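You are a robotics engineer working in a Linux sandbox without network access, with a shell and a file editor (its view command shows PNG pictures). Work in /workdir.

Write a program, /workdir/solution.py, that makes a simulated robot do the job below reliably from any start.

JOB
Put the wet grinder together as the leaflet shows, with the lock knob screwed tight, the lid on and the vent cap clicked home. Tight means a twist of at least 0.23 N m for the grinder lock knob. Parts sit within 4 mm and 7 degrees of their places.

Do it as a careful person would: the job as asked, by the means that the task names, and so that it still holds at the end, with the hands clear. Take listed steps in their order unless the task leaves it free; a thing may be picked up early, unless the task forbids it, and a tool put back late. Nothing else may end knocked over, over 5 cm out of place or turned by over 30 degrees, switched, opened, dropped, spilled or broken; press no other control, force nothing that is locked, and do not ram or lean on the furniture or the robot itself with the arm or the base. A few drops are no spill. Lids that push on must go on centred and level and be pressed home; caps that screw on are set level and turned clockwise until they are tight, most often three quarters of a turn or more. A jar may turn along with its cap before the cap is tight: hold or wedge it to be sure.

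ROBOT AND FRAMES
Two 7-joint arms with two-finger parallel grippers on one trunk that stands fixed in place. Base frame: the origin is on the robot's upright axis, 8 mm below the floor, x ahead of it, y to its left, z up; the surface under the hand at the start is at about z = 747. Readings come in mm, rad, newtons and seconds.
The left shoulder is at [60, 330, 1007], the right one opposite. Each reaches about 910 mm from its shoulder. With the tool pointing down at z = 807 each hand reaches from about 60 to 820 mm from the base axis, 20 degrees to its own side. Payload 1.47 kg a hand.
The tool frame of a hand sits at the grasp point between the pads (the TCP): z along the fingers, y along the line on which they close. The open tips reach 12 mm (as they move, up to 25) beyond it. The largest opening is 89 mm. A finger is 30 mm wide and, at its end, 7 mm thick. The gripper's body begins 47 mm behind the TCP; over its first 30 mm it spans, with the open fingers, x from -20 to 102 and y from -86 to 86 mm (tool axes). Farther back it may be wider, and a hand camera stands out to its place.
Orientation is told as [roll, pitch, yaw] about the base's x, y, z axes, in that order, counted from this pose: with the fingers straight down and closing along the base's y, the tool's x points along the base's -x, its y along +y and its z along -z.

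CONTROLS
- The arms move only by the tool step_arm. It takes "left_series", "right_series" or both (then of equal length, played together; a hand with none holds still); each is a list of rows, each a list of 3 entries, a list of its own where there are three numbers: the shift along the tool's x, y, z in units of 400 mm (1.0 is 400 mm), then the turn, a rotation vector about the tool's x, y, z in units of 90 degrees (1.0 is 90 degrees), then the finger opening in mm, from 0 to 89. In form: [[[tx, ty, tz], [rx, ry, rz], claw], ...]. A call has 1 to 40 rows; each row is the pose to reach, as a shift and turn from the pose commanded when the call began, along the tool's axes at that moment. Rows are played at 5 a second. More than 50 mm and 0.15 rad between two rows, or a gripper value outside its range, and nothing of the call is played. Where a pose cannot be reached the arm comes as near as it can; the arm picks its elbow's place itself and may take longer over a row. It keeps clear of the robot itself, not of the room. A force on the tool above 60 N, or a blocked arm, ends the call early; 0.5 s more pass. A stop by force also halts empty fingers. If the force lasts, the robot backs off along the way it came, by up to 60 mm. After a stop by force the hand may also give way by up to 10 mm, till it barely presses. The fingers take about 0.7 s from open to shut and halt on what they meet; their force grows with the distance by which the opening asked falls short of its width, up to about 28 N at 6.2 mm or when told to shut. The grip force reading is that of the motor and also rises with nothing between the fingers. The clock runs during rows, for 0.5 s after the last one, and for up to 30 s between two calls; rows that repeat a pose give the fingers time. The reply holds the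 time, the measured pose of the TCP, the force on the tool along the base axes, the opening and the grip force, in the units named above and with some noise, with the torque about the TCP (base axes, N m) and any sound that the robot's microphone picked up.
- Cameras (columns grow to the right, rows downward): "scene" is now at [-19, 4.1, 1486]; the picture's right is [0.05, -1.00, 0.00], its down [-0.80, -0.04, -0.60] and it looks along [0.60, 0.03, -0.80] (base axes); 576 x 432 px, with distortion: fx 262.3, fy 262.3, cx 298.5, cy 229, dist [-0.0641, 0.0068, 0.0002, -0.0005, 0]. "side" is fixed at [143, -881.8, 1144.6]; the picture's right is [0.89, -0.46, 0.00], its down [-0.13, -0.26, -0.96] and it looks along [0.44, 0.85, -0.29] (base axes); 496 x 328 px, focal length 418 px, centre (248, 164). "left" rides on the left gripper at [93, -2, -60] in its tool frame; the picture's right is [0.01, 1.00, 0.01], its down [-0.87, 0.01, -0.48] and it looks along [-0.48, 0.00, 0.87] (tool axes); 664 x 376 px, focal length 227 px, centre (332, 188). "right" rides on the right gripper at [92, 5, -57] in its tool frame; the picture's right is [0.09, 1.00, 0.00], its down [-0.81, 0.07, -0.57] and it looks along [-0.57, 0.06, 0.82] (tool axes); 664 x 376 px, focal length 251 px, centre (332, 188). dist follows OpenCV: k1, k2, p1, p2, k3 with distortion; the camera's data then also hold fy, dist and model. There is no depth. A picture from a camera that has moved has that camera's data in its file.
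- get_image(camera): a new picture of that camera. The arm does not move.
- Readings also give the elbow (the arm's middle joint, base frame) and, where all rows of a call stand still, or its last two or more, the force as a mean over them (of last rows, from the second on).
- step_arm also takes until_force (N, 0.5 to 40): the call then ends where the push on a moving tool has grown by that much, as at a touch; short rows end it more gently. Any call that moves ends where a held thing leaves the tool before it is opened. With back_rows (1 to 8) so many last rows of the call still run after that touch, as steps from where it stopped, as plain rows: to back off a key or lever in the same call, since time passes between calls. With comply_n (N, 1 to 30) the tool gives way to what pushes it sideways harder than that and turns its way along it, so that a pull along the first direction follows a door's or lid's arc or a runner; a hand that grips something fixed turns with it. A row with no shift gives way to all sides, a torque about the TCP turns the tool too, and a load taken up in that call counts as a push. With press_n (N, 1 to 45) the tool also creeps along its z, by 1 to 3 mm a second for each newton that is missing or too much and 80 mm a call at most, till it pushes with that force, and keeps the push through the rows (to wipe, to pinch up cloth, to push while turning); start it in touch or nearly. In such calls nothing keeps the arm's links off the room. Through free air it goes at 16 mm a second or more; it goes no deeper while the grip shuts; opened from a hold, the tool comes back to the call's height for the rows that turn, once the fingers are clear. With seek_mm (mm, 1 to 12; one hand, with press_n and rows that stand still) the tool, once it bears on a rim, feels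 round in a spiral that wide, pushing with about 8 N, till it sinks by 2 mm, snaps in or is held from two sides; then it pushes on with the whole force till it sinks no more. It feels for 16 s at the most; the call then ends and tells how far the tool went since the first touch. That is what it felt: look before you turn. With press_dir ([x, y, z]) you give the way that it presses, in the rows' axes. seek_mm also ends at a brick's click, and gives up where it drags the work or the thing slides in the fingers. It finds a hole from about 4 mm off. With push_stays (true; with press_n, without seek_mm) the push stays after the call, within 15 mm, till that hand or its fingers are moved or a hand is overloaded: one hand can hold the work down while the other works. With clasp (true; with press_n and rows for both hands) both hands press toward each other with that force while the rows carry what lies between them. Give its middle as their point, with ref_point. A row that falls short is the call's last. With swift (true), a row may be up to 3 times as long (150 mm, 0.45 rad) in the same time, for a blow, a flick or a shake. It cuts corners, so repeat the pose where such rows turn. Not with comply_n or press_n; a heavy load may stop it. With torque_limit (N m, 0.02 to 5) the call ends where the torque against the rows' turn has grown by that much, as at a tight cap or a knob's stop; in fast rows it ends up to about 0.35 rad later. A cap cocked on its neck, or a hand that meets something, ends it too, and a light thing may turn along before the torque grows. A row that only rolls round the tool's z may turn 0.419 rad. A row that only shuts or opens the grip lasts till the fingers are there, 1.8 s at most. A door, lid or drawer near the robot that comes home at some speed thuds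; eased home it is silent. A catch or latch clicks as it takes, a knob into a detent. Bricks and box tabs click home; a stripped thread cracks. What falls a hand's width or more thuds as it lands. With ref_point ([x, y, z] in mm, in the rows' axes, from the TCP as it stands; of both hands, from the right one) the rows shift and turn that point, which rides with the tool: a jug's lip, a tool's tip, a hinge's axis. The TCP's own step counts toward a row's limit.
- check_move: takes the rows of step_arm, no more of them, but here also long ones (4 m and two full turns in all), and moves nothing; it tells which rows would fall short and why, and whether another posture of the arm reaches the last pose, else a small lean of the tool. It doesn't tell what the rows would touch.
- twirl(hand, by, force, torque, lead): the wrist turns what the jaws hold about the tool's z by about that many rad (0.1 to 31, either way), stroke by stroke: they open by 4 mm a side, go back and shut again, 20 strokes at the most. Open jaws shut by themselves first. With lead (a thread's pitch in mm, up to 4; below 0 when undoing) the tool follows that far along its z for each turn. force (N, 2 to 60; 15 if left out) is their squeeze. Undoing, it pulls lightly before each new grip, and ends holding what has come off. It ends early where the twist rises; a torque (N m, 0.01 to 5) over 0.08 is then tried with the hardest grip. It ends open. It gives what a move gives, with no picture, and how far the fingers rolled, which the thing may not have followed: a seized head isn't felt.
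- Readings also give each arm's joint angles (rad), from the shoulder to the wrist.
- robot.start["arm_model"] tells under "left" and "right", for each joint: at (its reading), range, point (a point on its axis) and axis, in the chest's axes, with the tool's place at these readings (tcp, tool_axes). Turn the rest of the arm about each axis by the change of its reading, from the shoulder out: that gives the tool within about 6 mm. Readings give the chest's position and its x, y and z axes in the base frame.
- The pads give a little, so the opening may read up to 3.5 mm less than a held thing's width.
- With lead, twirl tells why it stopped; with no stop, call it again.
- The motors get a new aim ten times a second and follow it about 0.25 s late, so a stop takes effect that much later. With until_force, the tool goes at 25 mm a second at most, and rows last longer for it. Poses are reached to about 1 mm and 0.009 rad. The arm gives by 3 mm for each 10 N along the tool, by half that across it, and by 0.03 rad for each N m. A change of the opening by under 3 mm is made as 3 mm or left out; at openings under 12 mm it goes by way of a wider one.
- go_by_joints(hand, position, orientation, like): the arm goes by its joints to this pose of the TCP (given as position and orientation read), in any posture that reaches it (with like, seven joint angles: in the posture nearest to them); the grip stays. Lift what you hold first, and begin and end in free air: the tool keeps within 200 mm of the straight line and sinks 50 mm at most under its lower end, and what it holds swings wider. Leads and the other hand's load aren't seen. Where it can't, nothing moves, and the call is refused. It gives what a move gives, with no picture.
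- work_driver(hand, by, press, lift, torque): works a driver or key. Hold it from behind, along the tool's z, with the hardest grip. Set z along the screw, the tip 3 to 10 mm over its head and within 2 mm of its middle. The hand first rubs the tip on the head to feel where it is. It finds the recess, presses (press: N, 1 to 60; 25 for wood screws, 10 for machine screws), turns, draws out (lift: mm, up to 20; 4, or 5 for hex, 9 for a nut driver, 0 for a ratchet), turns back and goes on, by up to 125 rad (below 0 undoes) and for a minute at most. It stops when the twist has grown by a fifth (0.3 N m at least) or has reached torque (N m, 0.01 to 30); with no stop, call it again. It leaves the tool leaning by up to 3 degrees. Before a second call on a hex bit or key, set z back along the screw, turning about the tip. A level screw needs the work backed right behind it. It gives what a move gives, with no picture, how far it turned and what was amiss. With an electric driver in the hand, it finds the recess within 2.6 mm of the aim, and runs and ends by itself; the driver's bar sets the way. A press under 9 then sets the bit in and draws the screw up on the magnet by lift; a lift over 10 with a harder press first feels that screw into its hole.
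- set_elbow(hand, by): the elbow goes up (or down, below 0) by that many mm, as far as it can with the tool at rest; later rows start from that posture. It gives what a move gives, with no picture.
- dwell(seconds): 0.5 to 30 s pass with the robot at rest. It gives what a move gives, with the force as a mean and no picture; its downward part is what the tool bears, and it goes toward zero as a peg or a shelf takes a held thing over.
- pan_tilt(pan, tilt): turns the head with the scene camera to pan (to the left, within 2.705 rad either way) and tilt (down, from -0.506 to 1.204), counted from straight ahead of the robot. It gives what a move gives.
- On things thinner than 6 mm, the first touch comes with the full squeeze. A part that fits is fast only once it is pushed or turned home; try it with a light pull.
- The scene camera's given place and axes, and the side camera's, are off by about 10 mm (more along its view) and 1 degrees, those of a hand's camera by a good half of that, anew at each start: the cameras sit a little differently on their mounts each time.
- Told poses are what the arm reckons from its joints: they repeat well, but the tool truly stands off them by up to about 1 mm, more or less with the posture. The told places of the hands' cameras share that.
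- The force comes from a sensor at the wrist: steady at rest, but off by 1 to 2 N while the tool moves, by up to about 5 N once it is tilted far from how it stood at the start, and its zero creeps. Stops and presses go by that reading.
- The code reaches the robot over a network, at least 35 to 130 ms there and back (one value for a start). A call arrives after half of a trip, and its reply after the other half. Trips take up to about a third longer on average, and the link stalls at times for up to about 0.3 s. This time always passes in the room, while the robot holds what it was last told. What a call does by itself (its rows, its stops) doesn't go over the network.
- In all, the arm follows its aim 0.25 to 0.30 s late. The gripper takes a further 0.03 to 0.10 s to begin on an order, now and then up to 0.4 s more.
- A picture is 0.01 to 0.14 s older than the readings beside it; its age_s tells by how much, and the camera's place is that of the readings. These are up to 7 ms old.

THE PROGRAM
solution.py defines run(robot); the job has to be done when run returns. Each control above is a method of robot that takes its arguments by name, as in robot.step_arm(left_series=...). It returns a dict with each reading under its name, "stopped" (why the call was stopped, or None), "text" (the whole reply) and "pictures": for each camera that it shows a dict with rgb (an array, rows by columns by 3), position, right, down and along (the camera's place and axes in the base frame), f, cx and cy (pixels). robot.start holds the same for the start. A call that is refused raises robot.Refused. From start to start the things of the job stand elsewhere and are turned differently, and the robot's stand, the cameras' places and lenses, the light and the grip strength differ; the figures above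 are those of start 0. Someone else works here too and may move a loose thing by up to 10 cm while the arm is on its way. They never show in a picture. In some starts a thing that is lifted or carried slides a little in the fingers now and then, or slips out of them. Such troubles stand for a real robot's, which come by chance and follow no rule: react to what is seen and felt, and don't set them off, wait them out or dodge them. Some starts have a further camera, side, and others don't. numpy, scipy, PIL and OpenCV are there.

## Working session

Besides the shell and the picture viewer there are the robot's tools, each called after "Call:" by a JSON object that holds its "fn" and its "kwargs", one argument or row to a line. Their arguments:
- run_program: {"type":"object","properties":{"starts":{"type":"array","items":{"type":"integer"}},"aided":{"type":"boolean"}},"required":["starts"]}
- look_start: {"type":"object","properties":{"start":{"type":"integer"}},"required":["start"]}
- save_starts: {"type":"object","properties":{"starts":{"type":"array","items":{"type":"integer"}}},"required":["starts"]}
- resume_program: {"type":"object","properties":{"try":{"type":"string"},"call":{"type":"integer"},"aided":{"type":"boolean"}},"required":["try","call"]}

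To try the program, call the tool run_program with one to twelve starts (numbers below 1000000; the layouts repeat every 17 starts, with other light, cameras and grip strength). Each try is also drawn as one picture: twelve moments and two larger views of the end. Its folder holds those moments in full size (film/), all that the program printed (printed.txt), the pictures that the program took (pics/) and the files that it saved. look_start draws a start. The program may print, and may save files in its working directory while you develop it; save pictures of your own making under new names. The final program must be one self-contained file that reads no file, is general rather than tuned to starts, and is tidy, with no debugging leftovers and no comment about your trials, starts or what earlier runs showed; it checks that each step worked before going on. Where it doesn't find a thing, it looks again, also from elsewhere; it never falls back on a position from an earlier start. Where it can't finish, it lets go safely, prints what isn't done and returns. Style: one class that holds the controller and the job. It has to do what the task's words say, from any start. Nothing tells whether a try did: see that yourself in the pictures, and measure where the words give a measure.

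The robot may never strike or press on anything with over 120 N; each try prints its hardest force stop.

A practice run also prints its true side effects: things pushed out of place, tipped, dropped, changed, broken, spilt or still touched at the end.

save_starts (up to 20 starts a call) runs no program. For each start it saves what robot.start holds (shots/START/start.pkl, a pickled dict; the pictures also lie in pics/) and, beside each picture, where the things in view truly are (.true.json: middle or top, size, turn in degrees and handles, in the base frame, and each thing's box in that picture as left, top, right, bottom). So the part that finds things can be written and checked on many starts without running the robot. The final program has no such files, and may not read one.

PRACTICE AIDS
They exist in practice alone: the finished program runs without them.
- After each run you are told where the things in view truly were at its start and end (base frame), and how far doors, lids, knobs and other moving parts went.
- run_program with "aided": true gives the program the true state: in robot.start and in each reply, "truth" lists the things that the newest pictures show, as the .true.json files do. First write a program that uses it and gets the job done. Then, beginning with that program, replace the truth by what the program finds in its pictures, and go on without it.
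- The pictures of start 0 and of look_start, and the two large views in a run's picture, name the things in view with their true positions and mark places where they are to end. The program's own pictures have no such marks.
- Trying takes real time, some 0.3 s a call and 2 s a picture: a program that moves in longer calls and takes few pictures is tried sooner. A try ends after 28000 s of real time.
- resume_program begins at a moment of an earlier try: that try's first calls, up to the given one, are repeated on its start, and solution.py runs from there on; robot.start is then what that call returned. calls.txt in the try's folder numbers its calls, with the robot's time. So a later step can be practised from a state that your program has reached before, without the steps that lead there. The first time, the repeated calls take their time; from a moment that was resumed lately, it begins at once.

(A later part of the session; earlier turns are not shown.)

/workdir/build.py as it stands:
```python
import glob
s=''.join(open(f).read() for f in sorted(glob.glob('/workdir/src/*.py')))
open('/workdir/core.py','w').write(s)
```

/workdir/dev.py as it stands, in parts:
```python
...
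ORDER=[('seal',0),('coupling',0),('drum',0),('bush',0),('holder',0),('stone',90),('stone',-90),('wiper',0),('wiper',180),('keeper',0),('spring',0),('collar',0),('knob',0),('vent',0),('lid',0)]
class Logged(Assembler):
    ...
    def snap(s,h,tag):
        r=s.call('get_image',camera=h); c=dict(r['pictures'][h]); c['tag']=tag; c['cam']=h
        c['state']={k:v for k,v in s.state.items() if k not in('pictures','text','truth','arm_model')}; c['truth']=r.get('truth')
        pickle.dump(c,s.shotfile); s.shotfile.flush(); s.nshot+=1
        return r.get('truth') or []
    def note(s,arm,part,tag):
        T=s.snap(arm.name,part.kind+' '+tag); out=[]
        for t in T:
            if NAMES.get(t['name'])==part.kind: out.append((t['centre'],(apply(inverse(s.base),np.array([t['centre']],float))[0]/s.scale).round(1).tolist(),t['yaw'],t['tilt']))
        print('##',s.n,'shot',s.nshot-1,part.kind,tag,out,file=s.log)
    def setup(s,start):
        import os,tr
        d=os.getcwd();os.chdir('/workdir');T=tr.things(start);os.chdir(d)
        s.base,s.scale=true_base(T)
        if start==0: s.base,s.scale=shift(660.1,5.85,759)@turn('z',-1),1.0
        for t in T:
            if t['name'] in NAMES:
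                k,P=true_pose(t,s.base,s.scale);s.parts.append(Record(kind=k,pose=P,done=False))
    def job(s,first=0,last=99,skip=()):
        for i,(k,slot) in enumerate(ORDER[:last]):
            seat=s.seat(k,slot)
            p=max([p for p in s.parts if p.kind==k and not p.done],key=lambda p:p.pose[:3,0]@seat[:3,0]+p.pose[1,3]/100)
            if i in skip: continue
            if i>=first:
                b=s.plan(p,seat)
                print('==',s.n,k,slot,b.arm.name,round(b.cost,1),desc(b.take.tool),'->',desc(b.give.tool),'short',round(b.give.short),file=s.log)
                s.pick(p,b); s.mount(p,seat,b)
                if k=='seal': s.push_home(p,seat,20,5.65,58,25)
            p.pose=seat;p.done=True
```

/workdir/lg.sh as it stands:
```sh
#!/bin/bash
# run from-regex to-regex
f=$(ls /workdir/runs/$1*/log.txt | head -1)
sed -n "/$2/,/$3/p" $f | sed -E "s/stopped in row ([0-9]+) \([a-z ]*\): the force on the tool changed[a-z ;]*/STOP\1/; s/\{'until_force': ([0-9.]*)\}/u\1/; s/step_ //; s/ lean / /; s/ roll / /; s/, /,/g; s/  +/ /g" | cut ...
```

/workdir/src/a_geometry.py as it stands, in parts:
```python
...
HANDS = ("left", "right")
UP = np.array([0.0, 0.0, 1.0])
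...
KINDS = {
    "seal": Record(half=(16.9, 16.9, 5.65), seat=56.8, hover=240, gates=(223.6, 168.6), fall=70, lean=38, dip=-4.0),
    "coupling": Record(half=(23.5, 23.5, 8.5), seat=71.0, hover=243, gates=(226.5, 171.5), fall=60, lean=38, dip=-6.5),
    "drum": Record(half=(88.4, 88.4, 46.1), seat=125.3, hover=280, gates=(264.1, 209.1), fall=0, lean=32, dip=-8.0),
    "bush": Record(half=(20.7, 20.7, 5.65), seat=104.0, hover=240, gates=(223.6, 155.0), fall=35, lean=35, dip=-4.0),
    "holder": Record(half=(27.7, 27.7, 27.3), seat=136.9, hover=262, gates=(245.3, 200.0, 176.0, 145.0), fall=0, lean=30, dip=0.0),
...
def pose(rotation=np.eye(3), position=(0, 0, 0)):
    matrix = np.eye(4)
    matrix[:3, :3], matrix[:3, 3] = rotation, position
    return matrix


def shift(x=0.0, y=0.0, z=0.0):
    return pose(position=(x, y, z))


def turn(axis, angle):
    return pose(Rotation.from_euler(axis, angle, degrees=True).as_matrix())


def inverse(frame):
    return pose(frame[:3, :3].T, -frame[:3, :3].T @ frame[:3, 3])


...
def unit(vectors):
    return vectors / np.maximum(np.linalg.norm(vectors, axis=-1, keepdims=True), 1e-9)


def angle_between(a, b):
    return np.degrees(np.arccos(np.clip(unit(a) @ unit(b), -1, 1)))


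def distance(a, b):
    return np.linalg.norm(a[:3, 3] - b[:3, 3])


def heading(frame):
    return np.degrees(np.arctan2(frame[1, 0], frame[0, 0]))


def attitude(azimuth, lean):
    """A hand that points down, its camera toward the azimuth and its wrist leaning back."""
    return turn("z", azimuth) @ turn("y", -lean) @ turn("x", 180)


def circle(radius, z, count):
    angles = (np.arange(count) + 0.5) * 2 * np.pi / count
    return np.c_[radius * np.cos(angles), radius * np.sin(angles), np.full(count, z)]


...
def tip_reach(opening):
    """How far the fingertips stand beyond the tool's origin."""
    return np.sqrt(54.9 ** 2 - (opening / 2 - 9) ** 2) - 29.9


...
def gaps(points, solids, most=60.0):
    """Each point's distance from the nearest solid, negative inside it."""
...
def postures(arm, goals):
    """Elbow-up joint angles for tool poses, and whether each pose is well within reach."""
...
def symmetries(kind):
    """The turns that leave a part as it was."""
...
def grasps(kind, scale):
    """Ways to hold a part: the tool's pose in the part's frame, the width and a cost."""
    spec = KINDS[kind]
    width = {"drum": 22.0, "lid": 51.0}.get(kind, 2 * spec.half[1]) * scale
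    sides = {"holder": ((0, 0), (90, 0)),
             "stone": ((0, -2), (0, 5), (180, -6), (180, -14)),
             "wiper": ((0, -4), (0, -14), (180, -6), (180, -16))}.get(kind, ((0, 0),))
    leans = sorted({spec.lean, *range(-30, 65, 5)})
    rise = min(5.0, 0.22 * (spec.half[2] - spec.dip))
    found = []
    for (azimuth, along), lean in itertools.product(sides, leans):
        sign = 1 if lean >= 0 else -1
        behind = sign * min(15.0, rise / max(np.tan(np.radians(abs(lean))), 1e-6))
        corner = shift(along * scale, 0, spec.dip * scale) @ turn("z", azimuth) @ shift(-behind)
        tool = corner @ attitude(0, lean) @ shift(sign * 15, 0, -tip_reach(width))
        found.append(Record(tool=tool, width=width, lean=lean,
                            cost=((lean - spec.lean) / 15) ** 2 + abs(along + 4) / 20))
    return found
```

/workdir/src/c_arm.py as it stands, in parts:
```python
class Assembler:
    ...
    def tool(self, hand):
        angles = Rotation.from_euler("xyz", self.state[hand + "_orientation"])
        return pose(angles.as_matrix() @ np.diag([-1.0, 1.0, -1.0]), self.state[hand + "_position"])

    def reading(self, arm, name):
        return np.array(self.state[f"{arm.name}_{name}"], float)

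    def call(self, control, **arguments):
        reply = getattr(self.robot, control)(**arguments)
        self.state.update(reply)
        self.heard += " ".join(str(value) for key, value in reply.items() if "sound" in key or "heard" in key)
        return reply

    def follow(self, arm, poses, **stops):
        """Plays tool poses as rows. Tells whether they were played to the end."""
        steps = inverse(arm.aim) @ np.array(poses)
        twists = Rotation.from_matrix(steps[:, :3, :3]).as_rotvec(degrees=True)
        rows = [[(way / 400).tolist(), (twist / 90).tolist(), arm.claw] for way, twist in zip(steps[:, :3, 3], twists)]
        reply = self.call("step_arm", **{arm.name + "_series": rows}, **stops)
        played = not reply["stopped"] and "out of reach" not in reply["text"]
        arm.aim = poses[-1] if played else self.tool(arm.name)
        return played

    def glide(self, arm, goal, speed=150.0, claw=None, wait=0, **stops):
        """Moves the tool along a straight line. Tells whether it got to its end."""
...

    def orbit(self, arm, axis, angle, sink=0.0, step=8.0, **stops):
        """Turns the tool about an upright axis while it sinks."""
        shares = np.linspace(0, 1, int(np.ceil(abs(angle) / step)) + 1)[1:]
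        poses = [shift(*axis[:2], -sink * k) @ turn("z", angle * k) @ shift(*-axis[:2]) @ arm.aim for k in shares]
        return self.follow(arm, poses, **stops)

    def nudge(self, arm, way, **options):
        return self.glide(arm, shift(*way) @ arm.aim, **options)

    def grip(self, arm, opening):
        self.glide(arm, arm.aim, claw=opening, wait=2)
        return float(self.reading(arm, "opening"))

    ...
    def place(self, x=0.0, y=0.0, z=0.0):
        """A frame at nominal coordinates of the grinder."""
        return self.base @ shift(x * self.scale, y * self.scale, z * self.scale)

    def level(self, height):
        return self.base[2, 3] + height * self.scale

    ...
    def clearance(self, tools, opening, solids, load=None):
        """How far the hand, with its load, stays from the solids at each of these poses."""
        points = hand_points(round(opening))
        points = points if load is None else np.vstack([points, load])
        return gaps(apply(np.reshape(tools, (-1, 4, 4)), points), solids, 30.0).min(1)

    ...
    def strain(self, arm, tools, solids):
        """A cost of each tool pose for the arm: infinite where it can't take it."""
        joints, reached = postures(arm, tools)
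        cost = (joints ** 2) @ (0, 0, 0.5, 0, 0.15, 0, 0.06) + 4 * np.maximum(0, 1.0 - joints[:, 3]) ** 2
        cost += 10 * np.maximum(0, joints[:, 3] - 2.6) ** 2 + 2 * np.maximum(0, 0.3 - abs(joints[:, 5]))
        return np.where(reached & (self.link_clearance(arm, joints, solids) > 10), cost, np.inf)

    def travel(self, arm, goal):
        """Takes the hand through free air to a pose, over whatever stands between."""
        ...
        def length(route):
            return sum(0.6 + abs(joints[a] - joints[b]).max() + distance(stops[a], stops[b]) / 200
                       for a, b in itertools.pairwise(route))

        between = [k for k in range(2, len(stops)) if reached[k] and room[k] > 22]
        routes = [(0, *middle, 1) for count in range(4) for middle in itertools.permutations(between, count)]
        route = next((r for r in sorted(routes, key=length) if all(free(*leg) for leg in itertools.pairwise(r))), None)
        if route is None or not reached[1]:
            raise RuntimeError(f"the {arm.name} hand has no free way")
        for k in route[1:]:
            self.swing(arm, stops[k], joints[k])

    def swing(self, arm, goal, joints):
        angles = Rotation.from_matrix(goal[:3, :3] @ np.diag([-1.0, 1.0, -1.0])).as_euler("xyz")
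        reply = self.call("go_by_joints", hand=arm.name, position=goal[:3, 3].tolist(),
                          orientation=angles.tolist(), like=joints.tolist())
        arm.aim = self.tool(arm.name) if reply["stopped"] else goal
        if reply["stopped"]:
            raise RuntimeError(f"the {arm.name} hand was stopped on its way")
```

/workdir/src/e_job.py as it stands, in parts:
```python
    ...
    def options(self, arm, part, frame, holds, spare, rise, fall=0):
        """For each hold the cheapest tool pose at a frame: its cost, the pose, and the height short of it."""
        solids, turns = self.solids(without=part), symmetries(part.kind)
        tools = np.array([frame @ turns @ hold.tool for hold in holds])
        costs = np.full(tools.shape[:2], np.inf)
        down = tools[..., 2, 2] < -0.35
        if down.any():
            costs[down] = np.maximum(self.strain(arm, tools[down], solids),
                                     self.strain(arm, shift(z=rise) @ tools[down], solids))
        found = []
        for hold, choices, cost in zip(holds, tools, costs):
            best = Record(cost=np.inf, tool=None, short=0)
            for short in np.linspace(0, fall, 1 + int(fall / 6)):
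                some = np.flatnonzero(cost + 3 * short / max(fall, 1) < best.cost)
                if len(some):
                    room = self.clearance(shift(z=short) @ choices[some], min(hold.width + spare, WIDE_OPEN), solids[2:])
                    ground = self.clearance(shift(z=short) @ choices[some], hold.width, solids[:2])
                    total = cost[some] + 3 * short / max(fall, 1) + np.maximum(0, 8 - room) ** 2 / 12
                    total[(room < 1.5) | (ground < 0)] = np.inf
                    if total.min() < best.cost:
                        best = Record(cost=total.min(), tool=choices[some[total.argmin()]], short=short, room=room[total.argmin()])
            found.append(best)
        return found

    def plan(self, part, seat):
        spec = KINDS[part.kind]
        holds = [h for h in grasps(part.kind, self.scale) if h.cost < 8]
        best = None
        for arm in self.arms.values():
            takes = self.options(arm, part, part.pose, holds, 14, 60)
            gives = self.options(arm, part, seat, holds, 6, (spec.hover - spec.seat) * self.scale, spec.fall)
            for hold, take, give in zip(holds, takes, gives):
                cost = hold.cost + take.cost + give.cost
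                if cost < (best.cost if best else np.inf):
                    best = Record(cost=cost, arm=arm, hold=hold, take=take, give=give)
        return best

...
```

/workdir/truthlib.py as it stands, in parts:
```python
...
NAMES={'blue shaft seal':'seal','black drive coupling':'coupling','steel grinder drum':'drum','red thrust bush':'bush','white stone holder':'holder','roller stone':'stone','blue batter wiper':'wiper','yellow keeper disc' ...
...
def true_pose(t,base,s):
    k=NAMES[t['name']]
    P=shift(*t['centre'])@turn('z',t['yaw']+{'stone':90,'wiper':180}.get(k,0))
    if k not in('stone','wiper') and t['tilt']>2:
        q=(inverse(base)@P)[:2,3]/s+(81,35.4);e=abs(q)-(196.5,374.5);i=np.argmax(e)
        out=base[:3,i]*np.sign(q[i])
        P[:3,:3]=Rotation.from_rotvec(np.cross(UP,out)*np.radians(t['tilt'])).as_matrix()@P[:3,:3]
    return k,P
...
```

```bash
cd /workdir; python3 - <<'E'
s=open('src/e_job.py').read()
i=s.index('    def plan(')
s=s[:i]+'''    def plan(self, part, source, target, mounting=True, like=None):
        """The best arm and hold to take a part from one pose to another, or None.

        With like, an earlier plan, only its arm and holds from its side are considered.
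        """
        spec = KINDS[part.kind]
        rise, fall = ((spec.hover - spec.seat) * self.scale, spec.fall) if mounting else (50, 0)
        best = None
        for arm in [like.arm] if like else self.arms.values():
            holds = [hold for hold in grasps(part.kind, self.scale) if not like or hold.side == like.hold.side]
            takes = self.options(arm, part, source, holds, spec.spare, 50)
            holds, takes = zip(*[(h, t) for h, t in zip(holds, takes) if t.tool is not None], (None, None))
            for hold, take, give in zip(holds, takes, self.options(arm, part, target, holds[:-1], 6, rise, fall)):
                cost = hold.cost + take.cost + give.cost
                if cost < (best.cost if best else np.inf):
                    best = Record(cost=cost, arm=arm, hold=hold, take=take, give=give, target=target)
        return best

    def stopover(self, part, seat):
        """A plan that stands a part on a free spot of the board, from where it can be mounted."""
        spots = [self.place(x, y, KINDS[part.kind].half[2]) for x in range(-245, -130, 22) for y in range(-360, 300, 22)]
        places = np.array([spot[:3, 3] for spot in spots])
        room = gaps(np.c_[places[:, :2], np.full(len(spots), self.level(2))], self.solids(without=part)[2:], 90.0)
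        merit = room - 0.1 * np.hypot(places[:, 0] - 430, 0.3 * (places[:, 1] - part.pose[1, 3]))
        for _ in range(4):
            k, found = merit.argmax(), []
            merit[np.linalg.norm(places - places[k], axis=1) < 90] = -np.inf
            for yaw in range(0, 360, 45):
                first = self.plan(part, part.pose, spots[k] @ turn("z", yaw), mounting=False)
                second = first and self.plan(part, first.target, seat, like=first)
                if second:
                    found.append((first.cost + second.cost, yaw, first))
            if found:
                return min(found)[2]
        raise Setback(f"no hold takes the {part.kind} to its place")

    # Feeling the way down

    def press(self, arm, goal, limit):
        """Pushes down to the height of a pose with a limited force, giving way sideways. Tells how far it sank."""
        top = height = self.tool(arm.name)[2, 3]
        force, step, stalls, self.heard = np.zeros(3), 2.0, 0, ""
        for _ in range(40):
            spot = arm.aim[:3, 3] + (*np.clip(force[:2] / 6, -1.5, 1.5), -step)
            self.glide(arm, pose(goal[:3, :3], spot), speed=25, until_force=14)
            force = self.reading(arm, "ft_force") - arm.bias
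            sunk, height = height - self.tool(arm.name)[2, 3], self.tool(arm.name)[2, 3]
            stalls = stalls + 1 if force[2] > 0.85 * limit and sunk < 0.4 else 0
            if height < goal[2, 3] + 0.3 or stalls == 2 or "snap" in self.heard or (force[2] < 1.2 and top - height > 2):
                break
            step = min(1.5 * sunk + 2 + force[2] / 12, sunk + (limit - force[2]) / 1.8, height - goal[2, 3] + 1, 12)
        self.glide(arm, pose(goal[:3, :3], self.tool(arm.name)[:3, 3]), speed=40)
        return top - height

    def search(self, arm, goal):
        """Taps round the spot where the held part is stuck until it sinks. Tells whether it did."""
        stuck = arm.aim
        for x, y, _ in np.vstack([circle(1.0, 0, 6), circle(2.0, 0, 10)]):
            self.glide(arm, shift(x, y, 1.5) @ stuck, speed=10, until_force=6)
            depth = max(goal[2, 3], stuck[2, 3] - 3)
            self.glide(arm, pose(goal[:3, :3], (*arm.aim[:2, 3], depth)), speed=6, until_force=3)
            if self.tool(arm.name)[2, 3] < stuck[2, 3] - 1.3:
                return True
        self.glide(arm, shift(z=1) @ stuck, speed=10, until_force=6)
        return False

    def lower(self, arm, goal, gates, limit, slack):
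        """Lowers the tool to the height of a pose, slowly near the gates, pushing with up to limit.

        A touch that comes within slack of that height ends the way. Tells whether it got so far.
        """
        floor = goal[2, 3]
        for _ in range(40):
            height = arm.aim[2, 3]
            if height < floor + 0.5:
                return True
            near = [gate - 4 for gate in gates if gate - 3.5 < height <= gate + 3.5]
            end = max([floor] + (near or [gate + 3 for gate in gates if gate + 3.5 < height]))
            if self.glide(arm, pose(goal[:3, :3], (*arm.aim[:2, 3], end)), speed=7 if near else 25, until_force=3):
                continue
            if self.press(arm, goal, limit) < 1:
                if arm.aim[2, 3] < floor + slack:
                    return True
                if not (arm.held and self.search(arm, goal)):
                    break
        return False

    # Handling

    def seize(self, arm, part, hold):
        """Shuts the fingers on a part and lifts it."""
        if abs(self.grip(arm, hold.width - 10) - hold.width + 1) > 4.5:
            raise Setback(f"the fingers missed the {part.kind}")
        arm.held, arm.hold, arm.width = part, inverse(hold.tool), hold.width
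        self.nudge(arm, 14 * UP, speed=35)
        self.nudge(arm, 40 * UP, speed=100)
        self.note(arm, part, "lifted")

    def release(self, arm, rise):
        """Opens the fingers a little and draws the hand up."""
        part, arm.held = arm.held, None
        if part:
            part.pose = self.tool(arm.name) @ arm.hold
        self.grip(arm, self.reading(arm, "opening") + 7)
        start = arm.aim
        self.glide(arm, shift(z=20) @ start, speed=25, until_force=6)
        self.glide(arm, shift(z=max(rise, 20)) @ start, speed=80)

    def pick(self, part, planner):
        """Picks a part up by the plan that a planner makes for the pose it is last seen in."""
        plan = planner()
        for _ in range(4):
            arm, planned = plan.arm, part.pose
            grasp = inverse(planned) @ plan.take.tool
            self.travel(arm, shift(z=50) @ plan.take.tool)
            self.glide(arm, arm.aim, claw=plan.hold.width + KINDS[part.kind].spare)
            self.sight(arm, part)
            if mismatch(part.kind, planned, part.pose) > 3:
                plan = planner()
                continue
            take = part.pose @ grasp
            self.glide(arm, shift(z=25) @ take, speed=80)
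            self.sight(arm, part)
            if mismatch(part.kind, planned, part.pose) > 4:
                self.nudge(arm, 25 * UP)
                plan = planner()
                continue
            take = part.pose @ grasp
            if not self.glide(arm, shift(z=4) @ take, speed=25, until_force=3):
                raise Setback(f"the fingers met something at the {part.kind}")
            if not self.glide(arm, take, speed=10, until_force=3):
                self.nudge(arm, UP)
            self.seize(arm, part, plan.hold)
            return plan
        raise Setback(f"the {part.kind} does not stay in one place")

    def fetch(self, part, seat):
        """Gets a part into a hand in a hold that suits its seat, changing the hold on the board if need be."""
        plan = self.pick(part, lambda: self.plan(part, part.pose, seat) or self.stopover(part, seat))
        if plan.target is seat:
            return plan
        arm = plan.arm
        self.travel(arm, shift(z=20) @ plan.give.tool)
        self.glide(arm, shift(z=-8) @ plan.give.tool, speed=8, until_force=2.5)
        arm.held, part.pose = None, plan.target
        onward = self.plan(part, part.pose, seat, like=plan)
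        self.grip(arm, plan.hold.width + 4)
        self.glide(arm, onward.take.tool, speed=30, wait=1)
        self.note(arm, part, "pivoted")
        self.seize(arm, part, onward.hold)
        return onward

    def insert(self, plan, slot):
        """Carries the held part over its seat and lowers it."""
        arm, s = plan.arm, self.scale
        part, spec = arm.held, KINDS[arm.held.kind]
        rise = (spec.hover - spec.seat) * s
        turned = inverse(plan.target) @ plan.give.tool @ arm.hold
        back = -30 * unit(np.cross(UP, plan.give.tool[:3, 1]))
        self.travel(arm, shift(*back[:2], rise + 30) @ plan.give.tool)
        self.note(arm, part, "look")
        self.sight_held(arm)
        final = self.seat(part.kind, slot) @ turned @ inverse(arm.hold)
        self.glide(arm, shift(z=rise + 30) @ final)
        self.glide(arm, shift(z=rise) @ final, speed=80, wait=2)
        arm.bias = self.reading(arm, "ft_force")
        self.note(arm, part, "hover")
        gates = [final[2, 3] + (gate - spec.seat) * s for gate in (*spec.gates, spec.seat)]
        short = plan.give.short or -8
        if not self.lower(arm, shift(z=short) @ final, gates, 18 if part.kind == "seal" else 7, spec.slack - short):
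            raise Setback(f"the {part.kind} sticks {arm.aim[2, 3] - final[2, 3]:.0f} mm above its place")
        self.note(arm, part, f"lowered {arm.aim[2, 3] - final[2, 3]:.1f}")
        if part.kind == "knob":
            self.screw(arm)
        self.release(arm, final[2, 3] + rise - arm.aim[2, 3])
        self.note(arm, part, "released")

    def push_home(self, part, opening, lean, limit):
        """Presses a part onto its seat with the fingertips."""
        spec, seat = KINDS[part.kind], self.seat(part.kind)
        holds = [Record(tool=shift(z=spec.half[2] * self.scale) @ attitude(0, angle) @ shift(15, 0, -tip_reach(opening)),
                        width=opening, cost=((angle - lean) / 15) ** 2) for angle in range(10, 70, 5)]
        rise = (spec.hover - spec.seat) * self.scale
        choices = [(hold.cost + give.cost, arm, give.tool) for arm in self.arms.values()
                   for hold, give in zip(holds, self.options(arm, part, seat, holds, 0, rise))]
        _, arm, final = min(choices, key=lambda choice: choice[0])
        self.travel(arm, shift(z=rise) @ final)
        self.grip(arm, opening)
        arm.bias = self.reading(arm, "ft_force")
        self.note(arm, part, "push hover")
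        self.glide(arm, shift(z=part.pose[2, 3] - seat[2, 3] + 5) @ final, speed=25, until_force=3)
        self.glide(arm, shift(z=-8) @ final, speed=8, until_force=3)
        self.press(arm, shift(z=-8) @ final, limit)
        self.note(arm, part, f"pushed {arm.aim[2, 3] - final[2, 3]:.1f} {self.heard}")
        self.glide(arm, shift(z=rise) @ final, speed=60)

    def twist(self, arm, axis):
        """The torque on the tool about an upright axis, in N m."""
        lever = (self.tool(arm.name)[:3, 3] - axis) / 1000
        return self.reading(arm, "torque")[2] + np.cross(lever, self.reading(arm, "ft_force") - arm.bias)[2]

    def screw(self, arm):
        """Turns the knob, which stands on the thread, clockwise stroke by stroke until it is tight."""
        knob, axis, width = arm.held, self.base[:3, 3], arm.width
        angles = np.arange(-150, 151, 10)
        tools = np.array([about(axis, angle) @ shift(z=-6) @ arm.aim for angle in angles])
        solids = self.solids(without=knob)
        bad = ~np.isfinite(self.strain(arm, tools, solids)) | (self.clearance(tools, width + 9, solids[10:13]) < 12)
        low = max([-160, *angles[bad & (angles < 0)]]) + 10
        high = min([160, *angles[bad & (angles > 0)]]) - 10
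        stroke = min(135, 45 * ((high - low - 25) // 45))
        start = about(axis, np.clip(stroke / 2, low + 25 + stroke, high)) @ arm.aim
        self.note(arm, knob, f"range {low} {high} stroke {stroke}")
        self.nudge(arm, -2.5 * UP)
        self.orbit(arm, axis, heading(start @ inverse(arm.aim)))
        self.orbit(arm, axis, -stroke)
        self.nudge(arm, 2 * UP)
        for _ in range(int(9 * 360 / stroke)):
            arm.held = None
            self.grip(arm, width + 9)
            self.orbit(arm, axis, heading(start @ inverse(arm.aim)))
            arm.aim, start = self.tool(arm.name), shift(z=-stroke / 360) @ start
            self.glide(arm, start, wait=2)
            zero = self.twist(arm, axis)
            if abs(self.grip(arm, 0) - width) > 4:
                raise Setback("the knob came off the thread")
            if self.orbit(arm, axis, -stroke, stroke / 360, torque_limit=0.12):
                continue
            for _ in range(9):
                self.orbit(arm, axis, -4, wait=3)
                if self.twist(arm, axis) - zero > 0.37:
                    return
        raise Setback("the knob does not get tight")

    def mount(self, kind, slot):
        seat = self.seat(kind, slot)
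        spare = [part for part in self.parts if part.kind == kind and not part.done]
        part = max(spare, key=lambda p: p.pose[:3, 0] @ seat[:3, 0] + p.pose[1, 3] / 100)
        self.insert(self.fetch(part, seat), slot)
        if kind == "seal":
            self.push_home(part, 20 * self.scale, 58, 25)
        if kind == "vent":
            self.push_home(part, 0, 20, 36)
        part.pose, part.done = seat, True
'''
s=s.replace('''        solids, turns = self.solids(without=part), symmetries(part.kind)
''','''        if not holds:
            return []
        solids, turns = self.solids(without=part), symmetries(part.kind)
''')
open('src/e_job.py','w').write(s)

s=open('src/a_geometry.py').read()
import re
for k,spare,slack in (('seal',14,95),('coupling',14,75),('drum',14,8),('bush',14,35),('holder',14,3),('stone',14,20),('wiper',8,25),('keeper',14,3),('spring',14,3),('collar',14,3),('knob',14,8),('lid',14,2.5),('vent',14,3)):
    s=re.sub(r'("%s": Record\(.*)\),\n'%k,r'\1, spare=%s, slack=%s),\n'%(spare,slack),s)
s=s.replace('found.append(Record(tool=tool, width=width, lean=lean,','found.append(Record(tool=tool, width=width, lean=lean, side=azimuth,')
s=s.replace('''def inverse(frame):''','''def about(axis, angle):
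    """A turn about an upright axis."""
    return shift(*axis[:2]) @ turn("z", angle) @ shift(*-axis[:2])


def inverse(frame):''')
s+='''

def mismatch(kind, a, b):
    """How far two poses of a part differ, counting a degree as half a millimetre."""
    axes = {"stone": [0], "wiper": [0, 2], "holder": [0, 2]}.get(kind, [2])
    return max(distance(a, b), *(angle_between(a[:3, k], b[:3, k]) / 2 for k in axes))


class Setback(Exception):
    """A step did not work."""
'''
open('src/a_geometry.py','w').write(s)

s=open('src/c_arm.py').read()
s=s.replace('RuntimeError','Setback')
s=s.replace('''        self.heard += " ".join(str(value) for key, value in reply.items() if "sound" in key or "heard" in key)
''','''        self.heard += str(reply.get("heard", ""))
''')
s=s.replace('''    def orbit(self, arm, axis, angle, sink=0.0, step=8.0, **stops):''','''    def orbit(self, arm, axis, angle, sink=0.0, wait=0, **stops):''')
s=s.replace('''abs(angle) / step)) + 1)[1:]
        poses = [shift(*axis[:2], -sink * k) @ turn("z", angle * k) @ shift(*-axis[:2]) @ arm.aim for k in shares]
''','''abs(angle) / 8 + 0.01)) + 1)[1:]
        poses = [shift(z=-sink * k) @ about(axis, angle * k) @ arm.aim for k in [*shares] + [1] * wait]
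''')
s=s.replace('''        arm.aim = poses[-1] if played else self.tool(arm.name)
''','''        arm.aim = poses[-1] if played else self.tool(arm.name)
        self.check_load(arm)
''')
s=s.replace('''        arm.aim = self.tool(arm.name) if reply["stopped"] else goal
''','''        arm.aim = self.tool(arm.name) if reply["stopped"] else goal
        self.check_load(arm)
''')
s=s.replace('''    def follow(''','''    def check_load(self, arm):
        if arm.held and self.reading(arm, "opening") < arm.width - 6:
            part, arm.held = arm.held, None
            raise Setback(f"the {part.kind} slipped out of the fingers")

    def follow(''')
open('src/c_arm.py','w').write(s)
E
python3 build.py
python3 - <<'E'
s=open('/workdir/dev.py').read()
i=s.index('    def job(')
s=s[:i]+'''    def true(s,arm,part,tag):
        T=s.note(arm,part,tag)
        c=[true_pose(t,s.base,s.scale)[1] for t in T if NAMES.get(t['name'])==part.kind]
        return c
    def sight(s,arm,part):
        c=s.true(arm,part,'above')
        if not c: raise Setback('not seen')
        P=min(c,key=lambda P:distance(P,part.pose))
        if part.kind not in('stone','wiper','holder') and angle_between(P[:3,2],part.pose[:3,2])<3: P[:3,:3]=part.pose[:3,:3]
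        part.pose=P
    def sight_held(s,arm): pass
    def views(s):
        for arm in s.arms.values(): s.swing(arm,arm.rest,postures(arm,arm.rest)[0][0])
        for arm in s.arms.values():
            k=arm.side
            s.snap(arm.name,'survey rest')
            for x,y,z,az,ln in ((470,300,1060,-20,35),(540,170,1060,-85,32),(460,20,1060,15,42)):
                s.travel(arm,shift(x,y*k,z)@attitude(az*k,ln));s.snap(arm.name,'survey high')
            for x,y,z,az,ln in ((350,100,900,0,32),(350,330,900,0,32),(520,400,940,0,32)):
                try: s.travel(arm,shift(x,y*k,z)@attitude(az*k,ln));s.snap(arm.name,'survey low')
                except (Setback,s.robot.Refused) as e: print('view',x,y,e)
    def job(s,first=0,last=99,skip=()):
        for i,(k,slot) in enumerate(ORDER[:last]):
            print('==',s.n,k,slot,file=s.log)
            try: s.mount(k,slot)
            except (Setback,s.robot.Refused) as e:
                print('FAIL',k,slot,s.n,e)
                for h in HANDS: s.snap(h,'fail')
                return
'''
s=s.replace("part.kind,tag,out,file=s.log)","part.kind,tag,out,file=s.log)\n        if arm.held: print('   believed',(s.tool(arm.name)@arm.hold)[:3,3].round(1),file=s.log)\n        return T")
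s=s.replace("        for t in T:\n            if t['name'] in NAMES:\n                k,P","        s.add(T)\n    def add(s,T):\n        for t in T:\n            if t['name'] in NAMES and not any(p.kind==NAMES[t['name']] and np.linalg.norm(p.pose[:3,3]-t['centre'])<12 for p in s.parts):\n                k,P")
s=s.replace("        return r.get('truth') or []","        if tag.startswith('survey'): s.add(r.get('truth') or [])\n        return r.get('truth') or []")
open('/workdir/dev.py','w').write(s)
E
cat > solution.py <<'E'
import sys,os; sys.path.insert(0,'/workdir')
from dev import *
def run(robot):
    A=Logged(robot);A.setup(int(os.getcwd().split('start')[-1])%17)
    t=time.time();A.views();print('views',time.time()-t)
    A.job();print('real',time.time()-t)
E
```

```text
(no output)
```

Call:
{"fn": "run_program", "kwargs": {
  "starts": [1,2,7,10],
  "aided": true
}}

```text
start 1: the program ran to its end; ended at 116 s after 92 calls; force stops 0; side effects: wg seal is still touched; picture: runs/017_start1/film.png
truly, at the start (base frame, mm): blue shaft seal middle [458.0, 40.0, 754.0], turned 105.0 degrees; black drive coupling middle [633.0, 196.0, 760.0], turned 118.0 degrees; steel grinder drum middle [807.0, 283.0, 799.0], turned 121.0 degrees; red thrust bush middle [542.0, 338.0, 757.0], turned 169.0 degrees; white stone holder middle [513.0, 245.0, 779.0], turned -131.0 degrees; roller stone middle [592.0, 102.0, 783.0], turned -4.0 degrees; blue batter wiper middle [592.0, -119.0, 784.0], turned 165.0 degrees; roller stone middle [586.0, -3.0, 783.0], turned 177.0 degrees; blue batter wiper middle [581.0, -159.0, 784.0], turned 176.0 degrees; yellow keeper disc middle [600.0, -222.0, 756.0], turned -156.0 degrees; pressure spring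 middle [582.0, -434.0, 762.0], turned -139.0 degrees; brass spring collar middle [476.0, -337.0, 756.0], turned 133.0 degrees; clear grinder lid middle [733.0, -356.0, 774.0], turned -99.0 degrees; grinder lock knob middle [513.0, -470.0, 752.0], turned -2.0 degrees; white vent cap middle [574.0, -320.0, 759.0], turned -143.0 degrees; wet grinder base middle [748.0, -68.0, 865.0], turned -93.0 degrees
truly, at the end (base frame, mm): blue shaft seal middle [750.0, -20.0, 925.0], turned -60.0 degrees; black drive coupling middle [633.0, 196.0, 760.0], turned 118.0 degrees; steel grinder drum middle [807.0, 283.0, 799.0], turned 121.0 degrees; red thrust bush middle [542.0, 338.0, 757.0], turned 169.0 degrees; white stone holder middle [513.0, 245.0, 779.0], turned -131.0 degrees; roller stone middle [592.0, 102.0, 783.0], turned -3.0 degrees; blue batter wiper middle [592.0, -119.0, 784.0], turned 165.0 degrees; roller stone middle [586.0, -3.0, 783.0], turned 177.0 degrees; blue batter wiper middle [581.0, -159.0, 784.0], turned 176.0 degrees; yellow keeper disc middle [600.0, -222.0, 756.0], turned -156.0 degrees; pressure spring middle [582.0, -434.0, 762.0], turned -139.0 degrees; brass spring collar middle [476.0, -337.0, 756.0], turned 133.0 degrees; clear grinder lid middle [733.0, -356.0, 774.0], turned -99.0 degrees; grinder lock knob middle [513.0, -470.0, 752.0], turned -2.0 degrees; white vent cap middle [574.0, -320.0, 759.0], turned -143.0 degrees; wet grinder base middle [748.0, -68.0, 865.0], turned -93.0 degrees
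view 350 330 the left hand has no free way
view 350 330 the right hand has no free way
views 36.52561068534851
FAIL seal 0 90 the seal sticks 115 mm above its place
real 250.8778395652771

start 2: the program ran to its end; ended at 125 s after 101 calls; force stops 0; side effects: wg seal is still touched; picture: runs/017_start2/film.png
truly, at the start (base frame, mm): blue shaft seal middle [444.0, 394.0, 752.0], turned 59.0 degrees; black drive coupling middle [335.0, 175.0, 754.0], turned 63.0 degrees; steel grinder drum middle [623.0, 357.0, 792.0], turned -165.0 degrees; red thrust bush middle [301.0, 280.0, 740.0], turned -51.0 degrees; white stone holder middle [443.0, 318.0, 773.0], turned 145.0 degrees; roller stone middle [449.0, 158.0, 777.0], turned 4.0 degrees; blue batter wiper middle [467.0, -22.0, 778.0], turned -176.0 degrees; roller stone middle [455.0, 68.0, 777.0], turned -176.0 degrees; blue batter wiper middle [454.0, -49.0, 777.0], turned -178.0 degrees; yellow keeper disc middle [453.0, -290.0, 751.0], turned 123.0 degrees; pressure spring middle [634.0, -192.0, 756.0], turned -134.0 degrees; brass spring collar middle [359.0, -212.0, 751.0], turned 150.0 degrees; clear grinder lid middle [634.0, -366.0, 765.0], turned -123.0 degrees; grinder lock knob middle [346.0, -276.0, 748.0], turned 171.0 degrees; white vent cap middle [453.0, -122.0, 753.0], turned -96.0 degrees; green work board middle [537.0, 29.0, 747.0], turned -86.0 degrees
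truly, at the end (base frame, mm): blue shaft seal middle [614.0, 72.0, 902.0], turned 139.0 degrees; black drive coupling middle [335.0, 175.0, 754.0], turned 63.0 degrees; steel grinder drum middle [623.0, 357.0, 792.0], turned -165.0 degrees; red thrust bush middle [301.0, 280.0, 740.0], turned -51.0 degrees; white stone holder middle [383.0, 315.0, 773.0], turned 144.0 degrees; roller stone middle [449.0, 158.0, 777.0], turned 4.0 degrees; blue batter wiper middle [467.0, -22.0, 778.0], turned -176.0 degrees; roller stone middle [455.0, 68.0, 777.0], turned -176.0 degrees; blue batter wiper middle [454.0, -49.0, 777.0], turned -178.0 degrees; yellow keeper disc middle [453.0, -290.0, 751.0], turned 123.0 degrees; pressure spring middle [634.0, -192.0, 756.0], turned -134.0 degrees; brass spring collar middle [359.0, -212.0, 751.0], turned 150.0 degrees; clear grinder lid middle [634.0, -367.0, 765.0], turned -123.0 degrees; grinder lock knob middle [346.0, -276.0, 748.0], turned 171.0 degrees; white vent cap middle [453.0, -122.0, 753.0], turned -96.0 degrees; wet grinder base middle [617.0, 25.0, 855.0], turned -86.0 degrees
view 350 330 the left hand has no free way
view 350 330 the right hand has no free way
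views 37.172672271728516
FAIL seal 0 99 the seal sticks 100 mm above its place
real 272.26774549484253

start 7: the program ran to its end; ended at 244 s after 203 calls; force stops 0; side effects: none; picture: runs/017_start7/film.png
truly, at the start (base frame, mm): blue shaft seal middle [526.0, 200.0, 761.0], turned 13.0 degrees; black drive coupling middle [479.0, 282.0, 759.0], turned -66.0 degrees; steel grinder drum middle [727.0, 158.0, 804.0], turned 74.0 degrees; red thrust bush middle [389.0, 224.0, 761.0], turned 124.0 degrees; white stone holder middle [511.0, 73.0, 784.0], turned 84.0 degrees; roller stone middle [463.0, 6.0, 788.0], turned -11.0 degrees; blue batter wiper middle [432.0, -182.0, 789.0], turned 169.0 degrees; roller stone middle [441.0, -103.0, 788.0], turned 169.0 degrees; blue batter wiper middle [423.0, -216.0, 789.0], turned 160.0 degrees; yellow keeper disc middle [316.0, -243.0, 761.0], turned 107.0 degrees; pressure spring middle [303.0, -342.0, 766.0], turned 54.0 degrees; brass spring collar middle [302.0, -507.0, 761.0], turned 108.0 degrees; clear grinder lid middle [565.0, -457.0, 778.0], turned -171.0 degrees; grinder lock knob middle [312.0, -409.0, 768.0], turned 93.0 degrees; white vent cap middle [427.0, -335.0, 763.0], turned -60.0 degrees; green work board middle [517.0, -149.0, 756.0], turned -101.0 degrees
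truly, at the end (base frame, mm): blue shaft seal middle [607.0, -127.0, 815.0], turned -86.0 degrees; black drive coupling middle [607.0, -127.0, 830.0], turned -107.0 degrees; steel grinder drum middle [607.0, -127.0, 888.0], turned 94.0 degrees; red thrust bush middle [607.0, -128.0, 865.0], turned 79.0 degrees; white stone holder middle [511.0, 73.0, 784.0], turned 84.0 degrees; roller stone middle [463.0, 6.0, 788.0], turned -11.0 degrees; blue batter wiper middle [432.0, -182.0, 789.0], turned 169.0 degrees; roller stone middle [441.0, -103.0, 788.0], turned 169.0 degrees; blue batter wiper middle [424.0, -214.0, 789.0], turned 160.0 degrees; yellow keeper disc middle [316.0, -243.0, 761.0], turned 107.0 degrees; pressure spring middle [303.0, -342.0, 766.0], turned 54.0 degrees; brass spring collar middle [302.0, -507.0, 761.0], turned 108.0 degrees; clear grinder lid middle [565.0, -457.0, 778.0], turned -171.0 degrees; grinder lock knob middle [312.0, -409.0, 768.0], turned 93.0 degrees; white vent cap middle [427.0, -335.0, 763.0], turned -60.0 degrees; green work board middle [517.0, -149.0, 756.0], turned -101.0 degrees
view 350 330 the left hand has no free way
view 350 330 the right hand has no free way
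views 37.25762724876404
FAIL holder 0 201 the holder slipped out of the fingers
real 448.0214431285858

start 10: the program ran to its end; ended at 243 s after 199 calls; force stops 0; side effects: none; picture: runs/017_start10/film.png
truly, at the start (base frame, mm): blue shaft seal middle [302.0, 205.0, 762.0], turned -155.0 degrees; black drive coupling middle [368.0, -168.0, 765.0], turned -25.0 degrees; steel grinder drum middle [571.0, 429.0, 804.0], turned 91.0 degrees; red thrust bush middle [320.0, 284.0, 762.0], turned -28.0 degrees; white stone holder middle [427.0, 360.0, 785.0], turned -83.0 degrees; roller stone middle [415.0, 229.0, 788.0], turned 3.0 degrees; blue batter wiper middle [431.0, 39.0, 790.0], turned -177.0 degrees; roller stone middle [418.0, 134.0, 789.0], turned 8.0 degrees; blue batter wiper middle [436.0, 2.0, 789.0], turned -178.0 degrees; yellow keeper disc middle [463.0, -108.0, 761.0], turned -167.0 degrees; pressure spring middle [435.0, -258.0, 767.0], turned 164.0 degrees; brass spring collar middle [376.0, -88.0, 761.0], turned -15.0 degrees; clear grinder lid middle [625.0, -256.0, 779.0], turned -149.0 degrees; grinder lock knob middle [553.0, -131.0, 769.0], turned 133.0 degrees; white vent cap middle [375.0, 449.0, 764.0], turned 54.0 degrees; green work board middle [505.0, 92.0, 757.0], turned -87.0 degrees
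truly, at the end (base frame, mm): blue shaft seal middle [587.0, 135.0, 816.0], turned -177.0 degrees; black drive coupling middle [587.0, 136.0, 831.0], turned 3.0 degrees; steel grinder drum middle [587.0, 135.0, 888.0], turned -11.0 degrees; red thrust bush middle [321.0, 284.0, 762.0], turned -28.0 degrees; white stone holder middle [427.0, 360.0, 785.0], turned -83.0 degrees; roller stone middle [415.0, 229.0, 788.0], turned 3.0 degrees; blue batter wiper middle [431.0, 39.0, 790.0], turned -177.0 degrees; roller stone middle [419.0, 134.0, 789.0], turned 7.0 degrees; blue batter wiper middle [436.0, 2.0, 789.0], turned -178.0 degrees; yellow keeper disc middle [463.0, -108.0, 761.0], turned -167.0 degrees; pressure spring middle [435.0, -258.0, 767.0], turned 164.0 degrees; brass spring collar middle [376.0, -88.0, 761.0], turned -15.0 degrees; clear grinder lid middle [626.0, -256.0, 779.0], turned -149.0 degrees; grinder lock knob middle [553.0, -132.0, 769.0], turned 133.0 degrees; white vent cap middle [375.0, 448.0, 764.0], turned 54.0 degrees; wet grinder base middle [590.0, 86.0, 871.0], turned -87.0 degrees
view 350 330 the left hand has no free way
view 350 330 the right hand has no free way
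views 37.51867485046387
FAIL bush 0 196 it found no way there; nothing moved
real 526.3022677898407
```

```bash
cd /workdir; ./lg.sh 017_start1/ 'seal lifted' 'xxxx' 140 | sed -E 's/\] \[[-0-9.,]*\] o/] o/' | head -36;  ./lg.sh 017_start2 'seal hover' 'xxxx' 140 | sed -E 's/\] \[[-0-9.,]*\] o/] o/' | head -36; ./lg.sh 017_start7 '== .* holder' 'xxxx' 250; ./lg.sh 017_start10 '== .* bush' 'xxxx' 250
```

```text
## 45 shot 16 seal hover [([615.0,70.0,986.0],[-0.3,0.1,240.0],139.0,0)]
 believed [614.9 70.2 985.9]
46 62.3 l [609.2 73. 996.6] az -26 40 -0 F [-0.3,0.2,0.3] o 30.4 16.9 u3 
47 64.0 l [609. 73. 989.7] az -26 40 -0 F [0.1,0.1,0.5] o 30.4 17.1 u3 
48 66.6 l [609.1 72.8 942.2] az -26 40 -0 F [0.1,0.3,0.2] o 32.3 22.2 u3 
49 68.6 l [609.1 72.4 937.3] az -26 40 -0 F [-0.2,0.4,0.4] o 32.3 22.5 u3 STOP6
50 69.5 l [609.2 72.2 937.6] az -26 40 -0 F [-0.9,0.6,3.0] o 32.3 22.5 u14 
51 70.3 l [609.2 72.3 937.5] az -26 40 -0 F [-2.1,1.1,5.4] o 32.3 22.9 u14 
52 71.2 l [609.1 72.4 937.5] az -26 40 -0 F [-2.8,1.0,7.7] o 32.3 22.2 u14 
53 72.0 l [609. 72.5 937.4] az -26 41 -0 F [-3.0,1.1,10.7] o 32.3 22.0 u14 
54 72.9 l [608.9 72.7 937.2] az -26 41 -0 F [-4.3,1.6,14.4] o 32.3 22.6 u14 
55 73.7 l [607.3 74.1 927.6] az -26 40 -0 F [-0.4,1.6,9.2] o 32.3 22.7 u14 
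56 75.2 l [608.2 74.1 926.5] az -26 41 0 F [2.3,-1.1,-0.1] o 32.3 23.0 u14 STOP3
57 76.0 l [608.5 73.9 926.7] az -26 40 0 F [2.8,0.8,-0.2] o 32.3 22.6 
58 77.1 l [608.5 73.9 926.6] az -26 40 0 F [3.5,0.0,0.0] o 32.3 22.1 u3 STOP2
59 77.9 l [608.6 73.9 926.6] az -26 40 0 F [3.3,1.4,2.3] o 32.3 22.3 u14 
60 78.8 l [608.6 74. 926.6] az -26 40 0 F [0.4,0.9,5.1] o 32.3 21.8 u14 
61 79.6 l [608.5 74. 926.6] az -26 40 0 F [-0.9,1.8,7.7] o 32.3 22.4 u14 
62 80.5 l [608.5 74. 926.5] az -26 40 -0 F [-2.5,2.6,11.6] o 32.3 22.4 u14 
63 81.3 l [608.4 74. 926.5] az -26 40 -0 F [-1.9,3.2,14.8] o 32.3 22.9 u14 
64 82.2 l [608.4 74. 926.4] az -26 41 -0 F [-2.9,2.5,17.1] o 32.3 23.0 u14 
65 83.0 l [608.4 74. 926.4] az -26 41 -0 F [-3.5,2.7,18.3] o 32.3 21.9 u14 
66 84.1 l [608.6 73.9 926.4] az -26 40 -0 F [5.0,0.2,-0.4] o 32.3 22.7 
67 85.0 l [608.6 73.9 926.5] az -26 40 -0 F [4.6,-0.6,-2.0] o 32.3 22.3 u6 
68 86.5 l [608.5 73.9 926.5] az -26 40 -0 F [1.0,0.5,1.2] o 32.3 22.9 u3 STOP4
69 87.4 l [608.4 74.2 926.4] az -26 40 0 F [4.3,-2.0,-1.0] o 32.3 22.8 u6 
70 89.0 l [608.3 74.2 926.4] az -26 40 0 F [0.8,0.1,1.3] o 32.3 22.9 u3 STOP4
71 90.2 l [608.2 74.1 926.4] az -26 40 -0 F [0.3,0.5,0.9] o 32.3 21.9 u6 STOP1
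72 91.6 l [608.2 74.1 926.4] az -26 40 -0 F [0.7,-0.2,1.2] o 32.3 21.9 u3 STOP3
73 92.4 l [608.1 74.1 926.4] az -26 40 -0 F [3.5,-0.7,-1.1] o 32.3 22.0 u6 
74 94.0 l [608.1 74.1 926.4] az -26 40 -0 F [3.5,-0.7,0.6] o 32.3 22.3 u3 STOP4
75 94.9 l [608.2 74.2 926.5] az -26 40 0 F [3.3,0.3,-0.6] o 32.3 22.1 u6 
76 96.3 l [608.2 74.2 926.5] az -26 40 0 F [1.0,-0.1,0.9] o 32.3 22.2 u3 STOP4
77 97.4 l [608.1 74.2 926.5] az -26 40 0 F [0.5,3.8,-1.2] o 32.3 22.3 u6 
78 98.7 l [608.1 74.2 926.4] az -26 40 0 F [0.3,2.7,0.8] o 32.3 22.7 u3 STOP3
79 99.7 l [608.2 74.1 926.5] az -26 40 0 F [-3.9,3.4,0.7] o 32.3 22.0 u6 
== 190 holder 0
191 232.1 go_by r [ 371.1 -439.4 1079.9] az -15 25 0 F [-0.1,-0.3,-1.2] [0.06,-0.06,0.0] o 50.4 0.1 
192 235.2 go_by l [512.1 80.6 859.7] az -96 40 0 F [-0.6,-0.6,0.5] [0.16,-0.08,0.05] o 88.8 0.0 
193 236.1 l [511.4 81. 859.8] az -96 40 0 F [-0.6,-1.0,0.5] [0.18,-0.06,0.04] o 72.0 0.0 
## 194 shot 42 holder above [([511.0,72.0,784.0],[-126.5,169.1,27.4],84.0,0)]
195 237.1 l [511.8 79.7 834.8] az -96 40 -0 F [-0.5,-1.2,0.4] [0.2,-0.05,0.03] o 72.0 0.1 
## 196 shot 43 holder above [([511.0,72.0,784.0],[-126.5,169.1,27.4],84.0,0)]
197 238.8 l [511.9 79.8 813.7] az -96 40 -0 F [-0.7,-1.2,0.3] [0.18,-0.07,0.05] o 72.0 0.0 u3 
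198 239.9 l [511.6 79.5 809.5] az -96 40 0 F [-0.5,-1.0,0.7] [0.2,-0.05,0.04] o 72.0 0.1 u3 
199 241.7 l [511.6 79.5 809.5] az -96 40 0 F [-0.4,-1.1,0.5] [0.17,-0.05,0.02] o 58.4 25.8 
200 242.8 l [511.7 80.7 823.5] az -96 40 0 F [-0.4,-1.3,-0.5] [0.21,-0.04,0.02] o 58.4 25.2 
201 243.8 l [511.9 80.3 864.1] az -96 40 0 F [-0.5,-1.1,0.1] [0.17,-0.04,0.02] o 49.9 0.2 
== 194 bush 0
195 239.9 go_by l [ 369.9 439.8 1079.8] az 15 25 0 F [-0.3,0.0,0.6] [-0.01,0.0,0.01] o 31.0 0.0 
196 242.6 go_by r [ 451. -41.3 1060.9] az 15 30 -0 F [1.1,0.5,0.8] [-0.08,0.2,-0.01] o 41.8 0.1 ls: cannot access '/workdir/runs/017_start1/*/log.txt': No such file or directory
```

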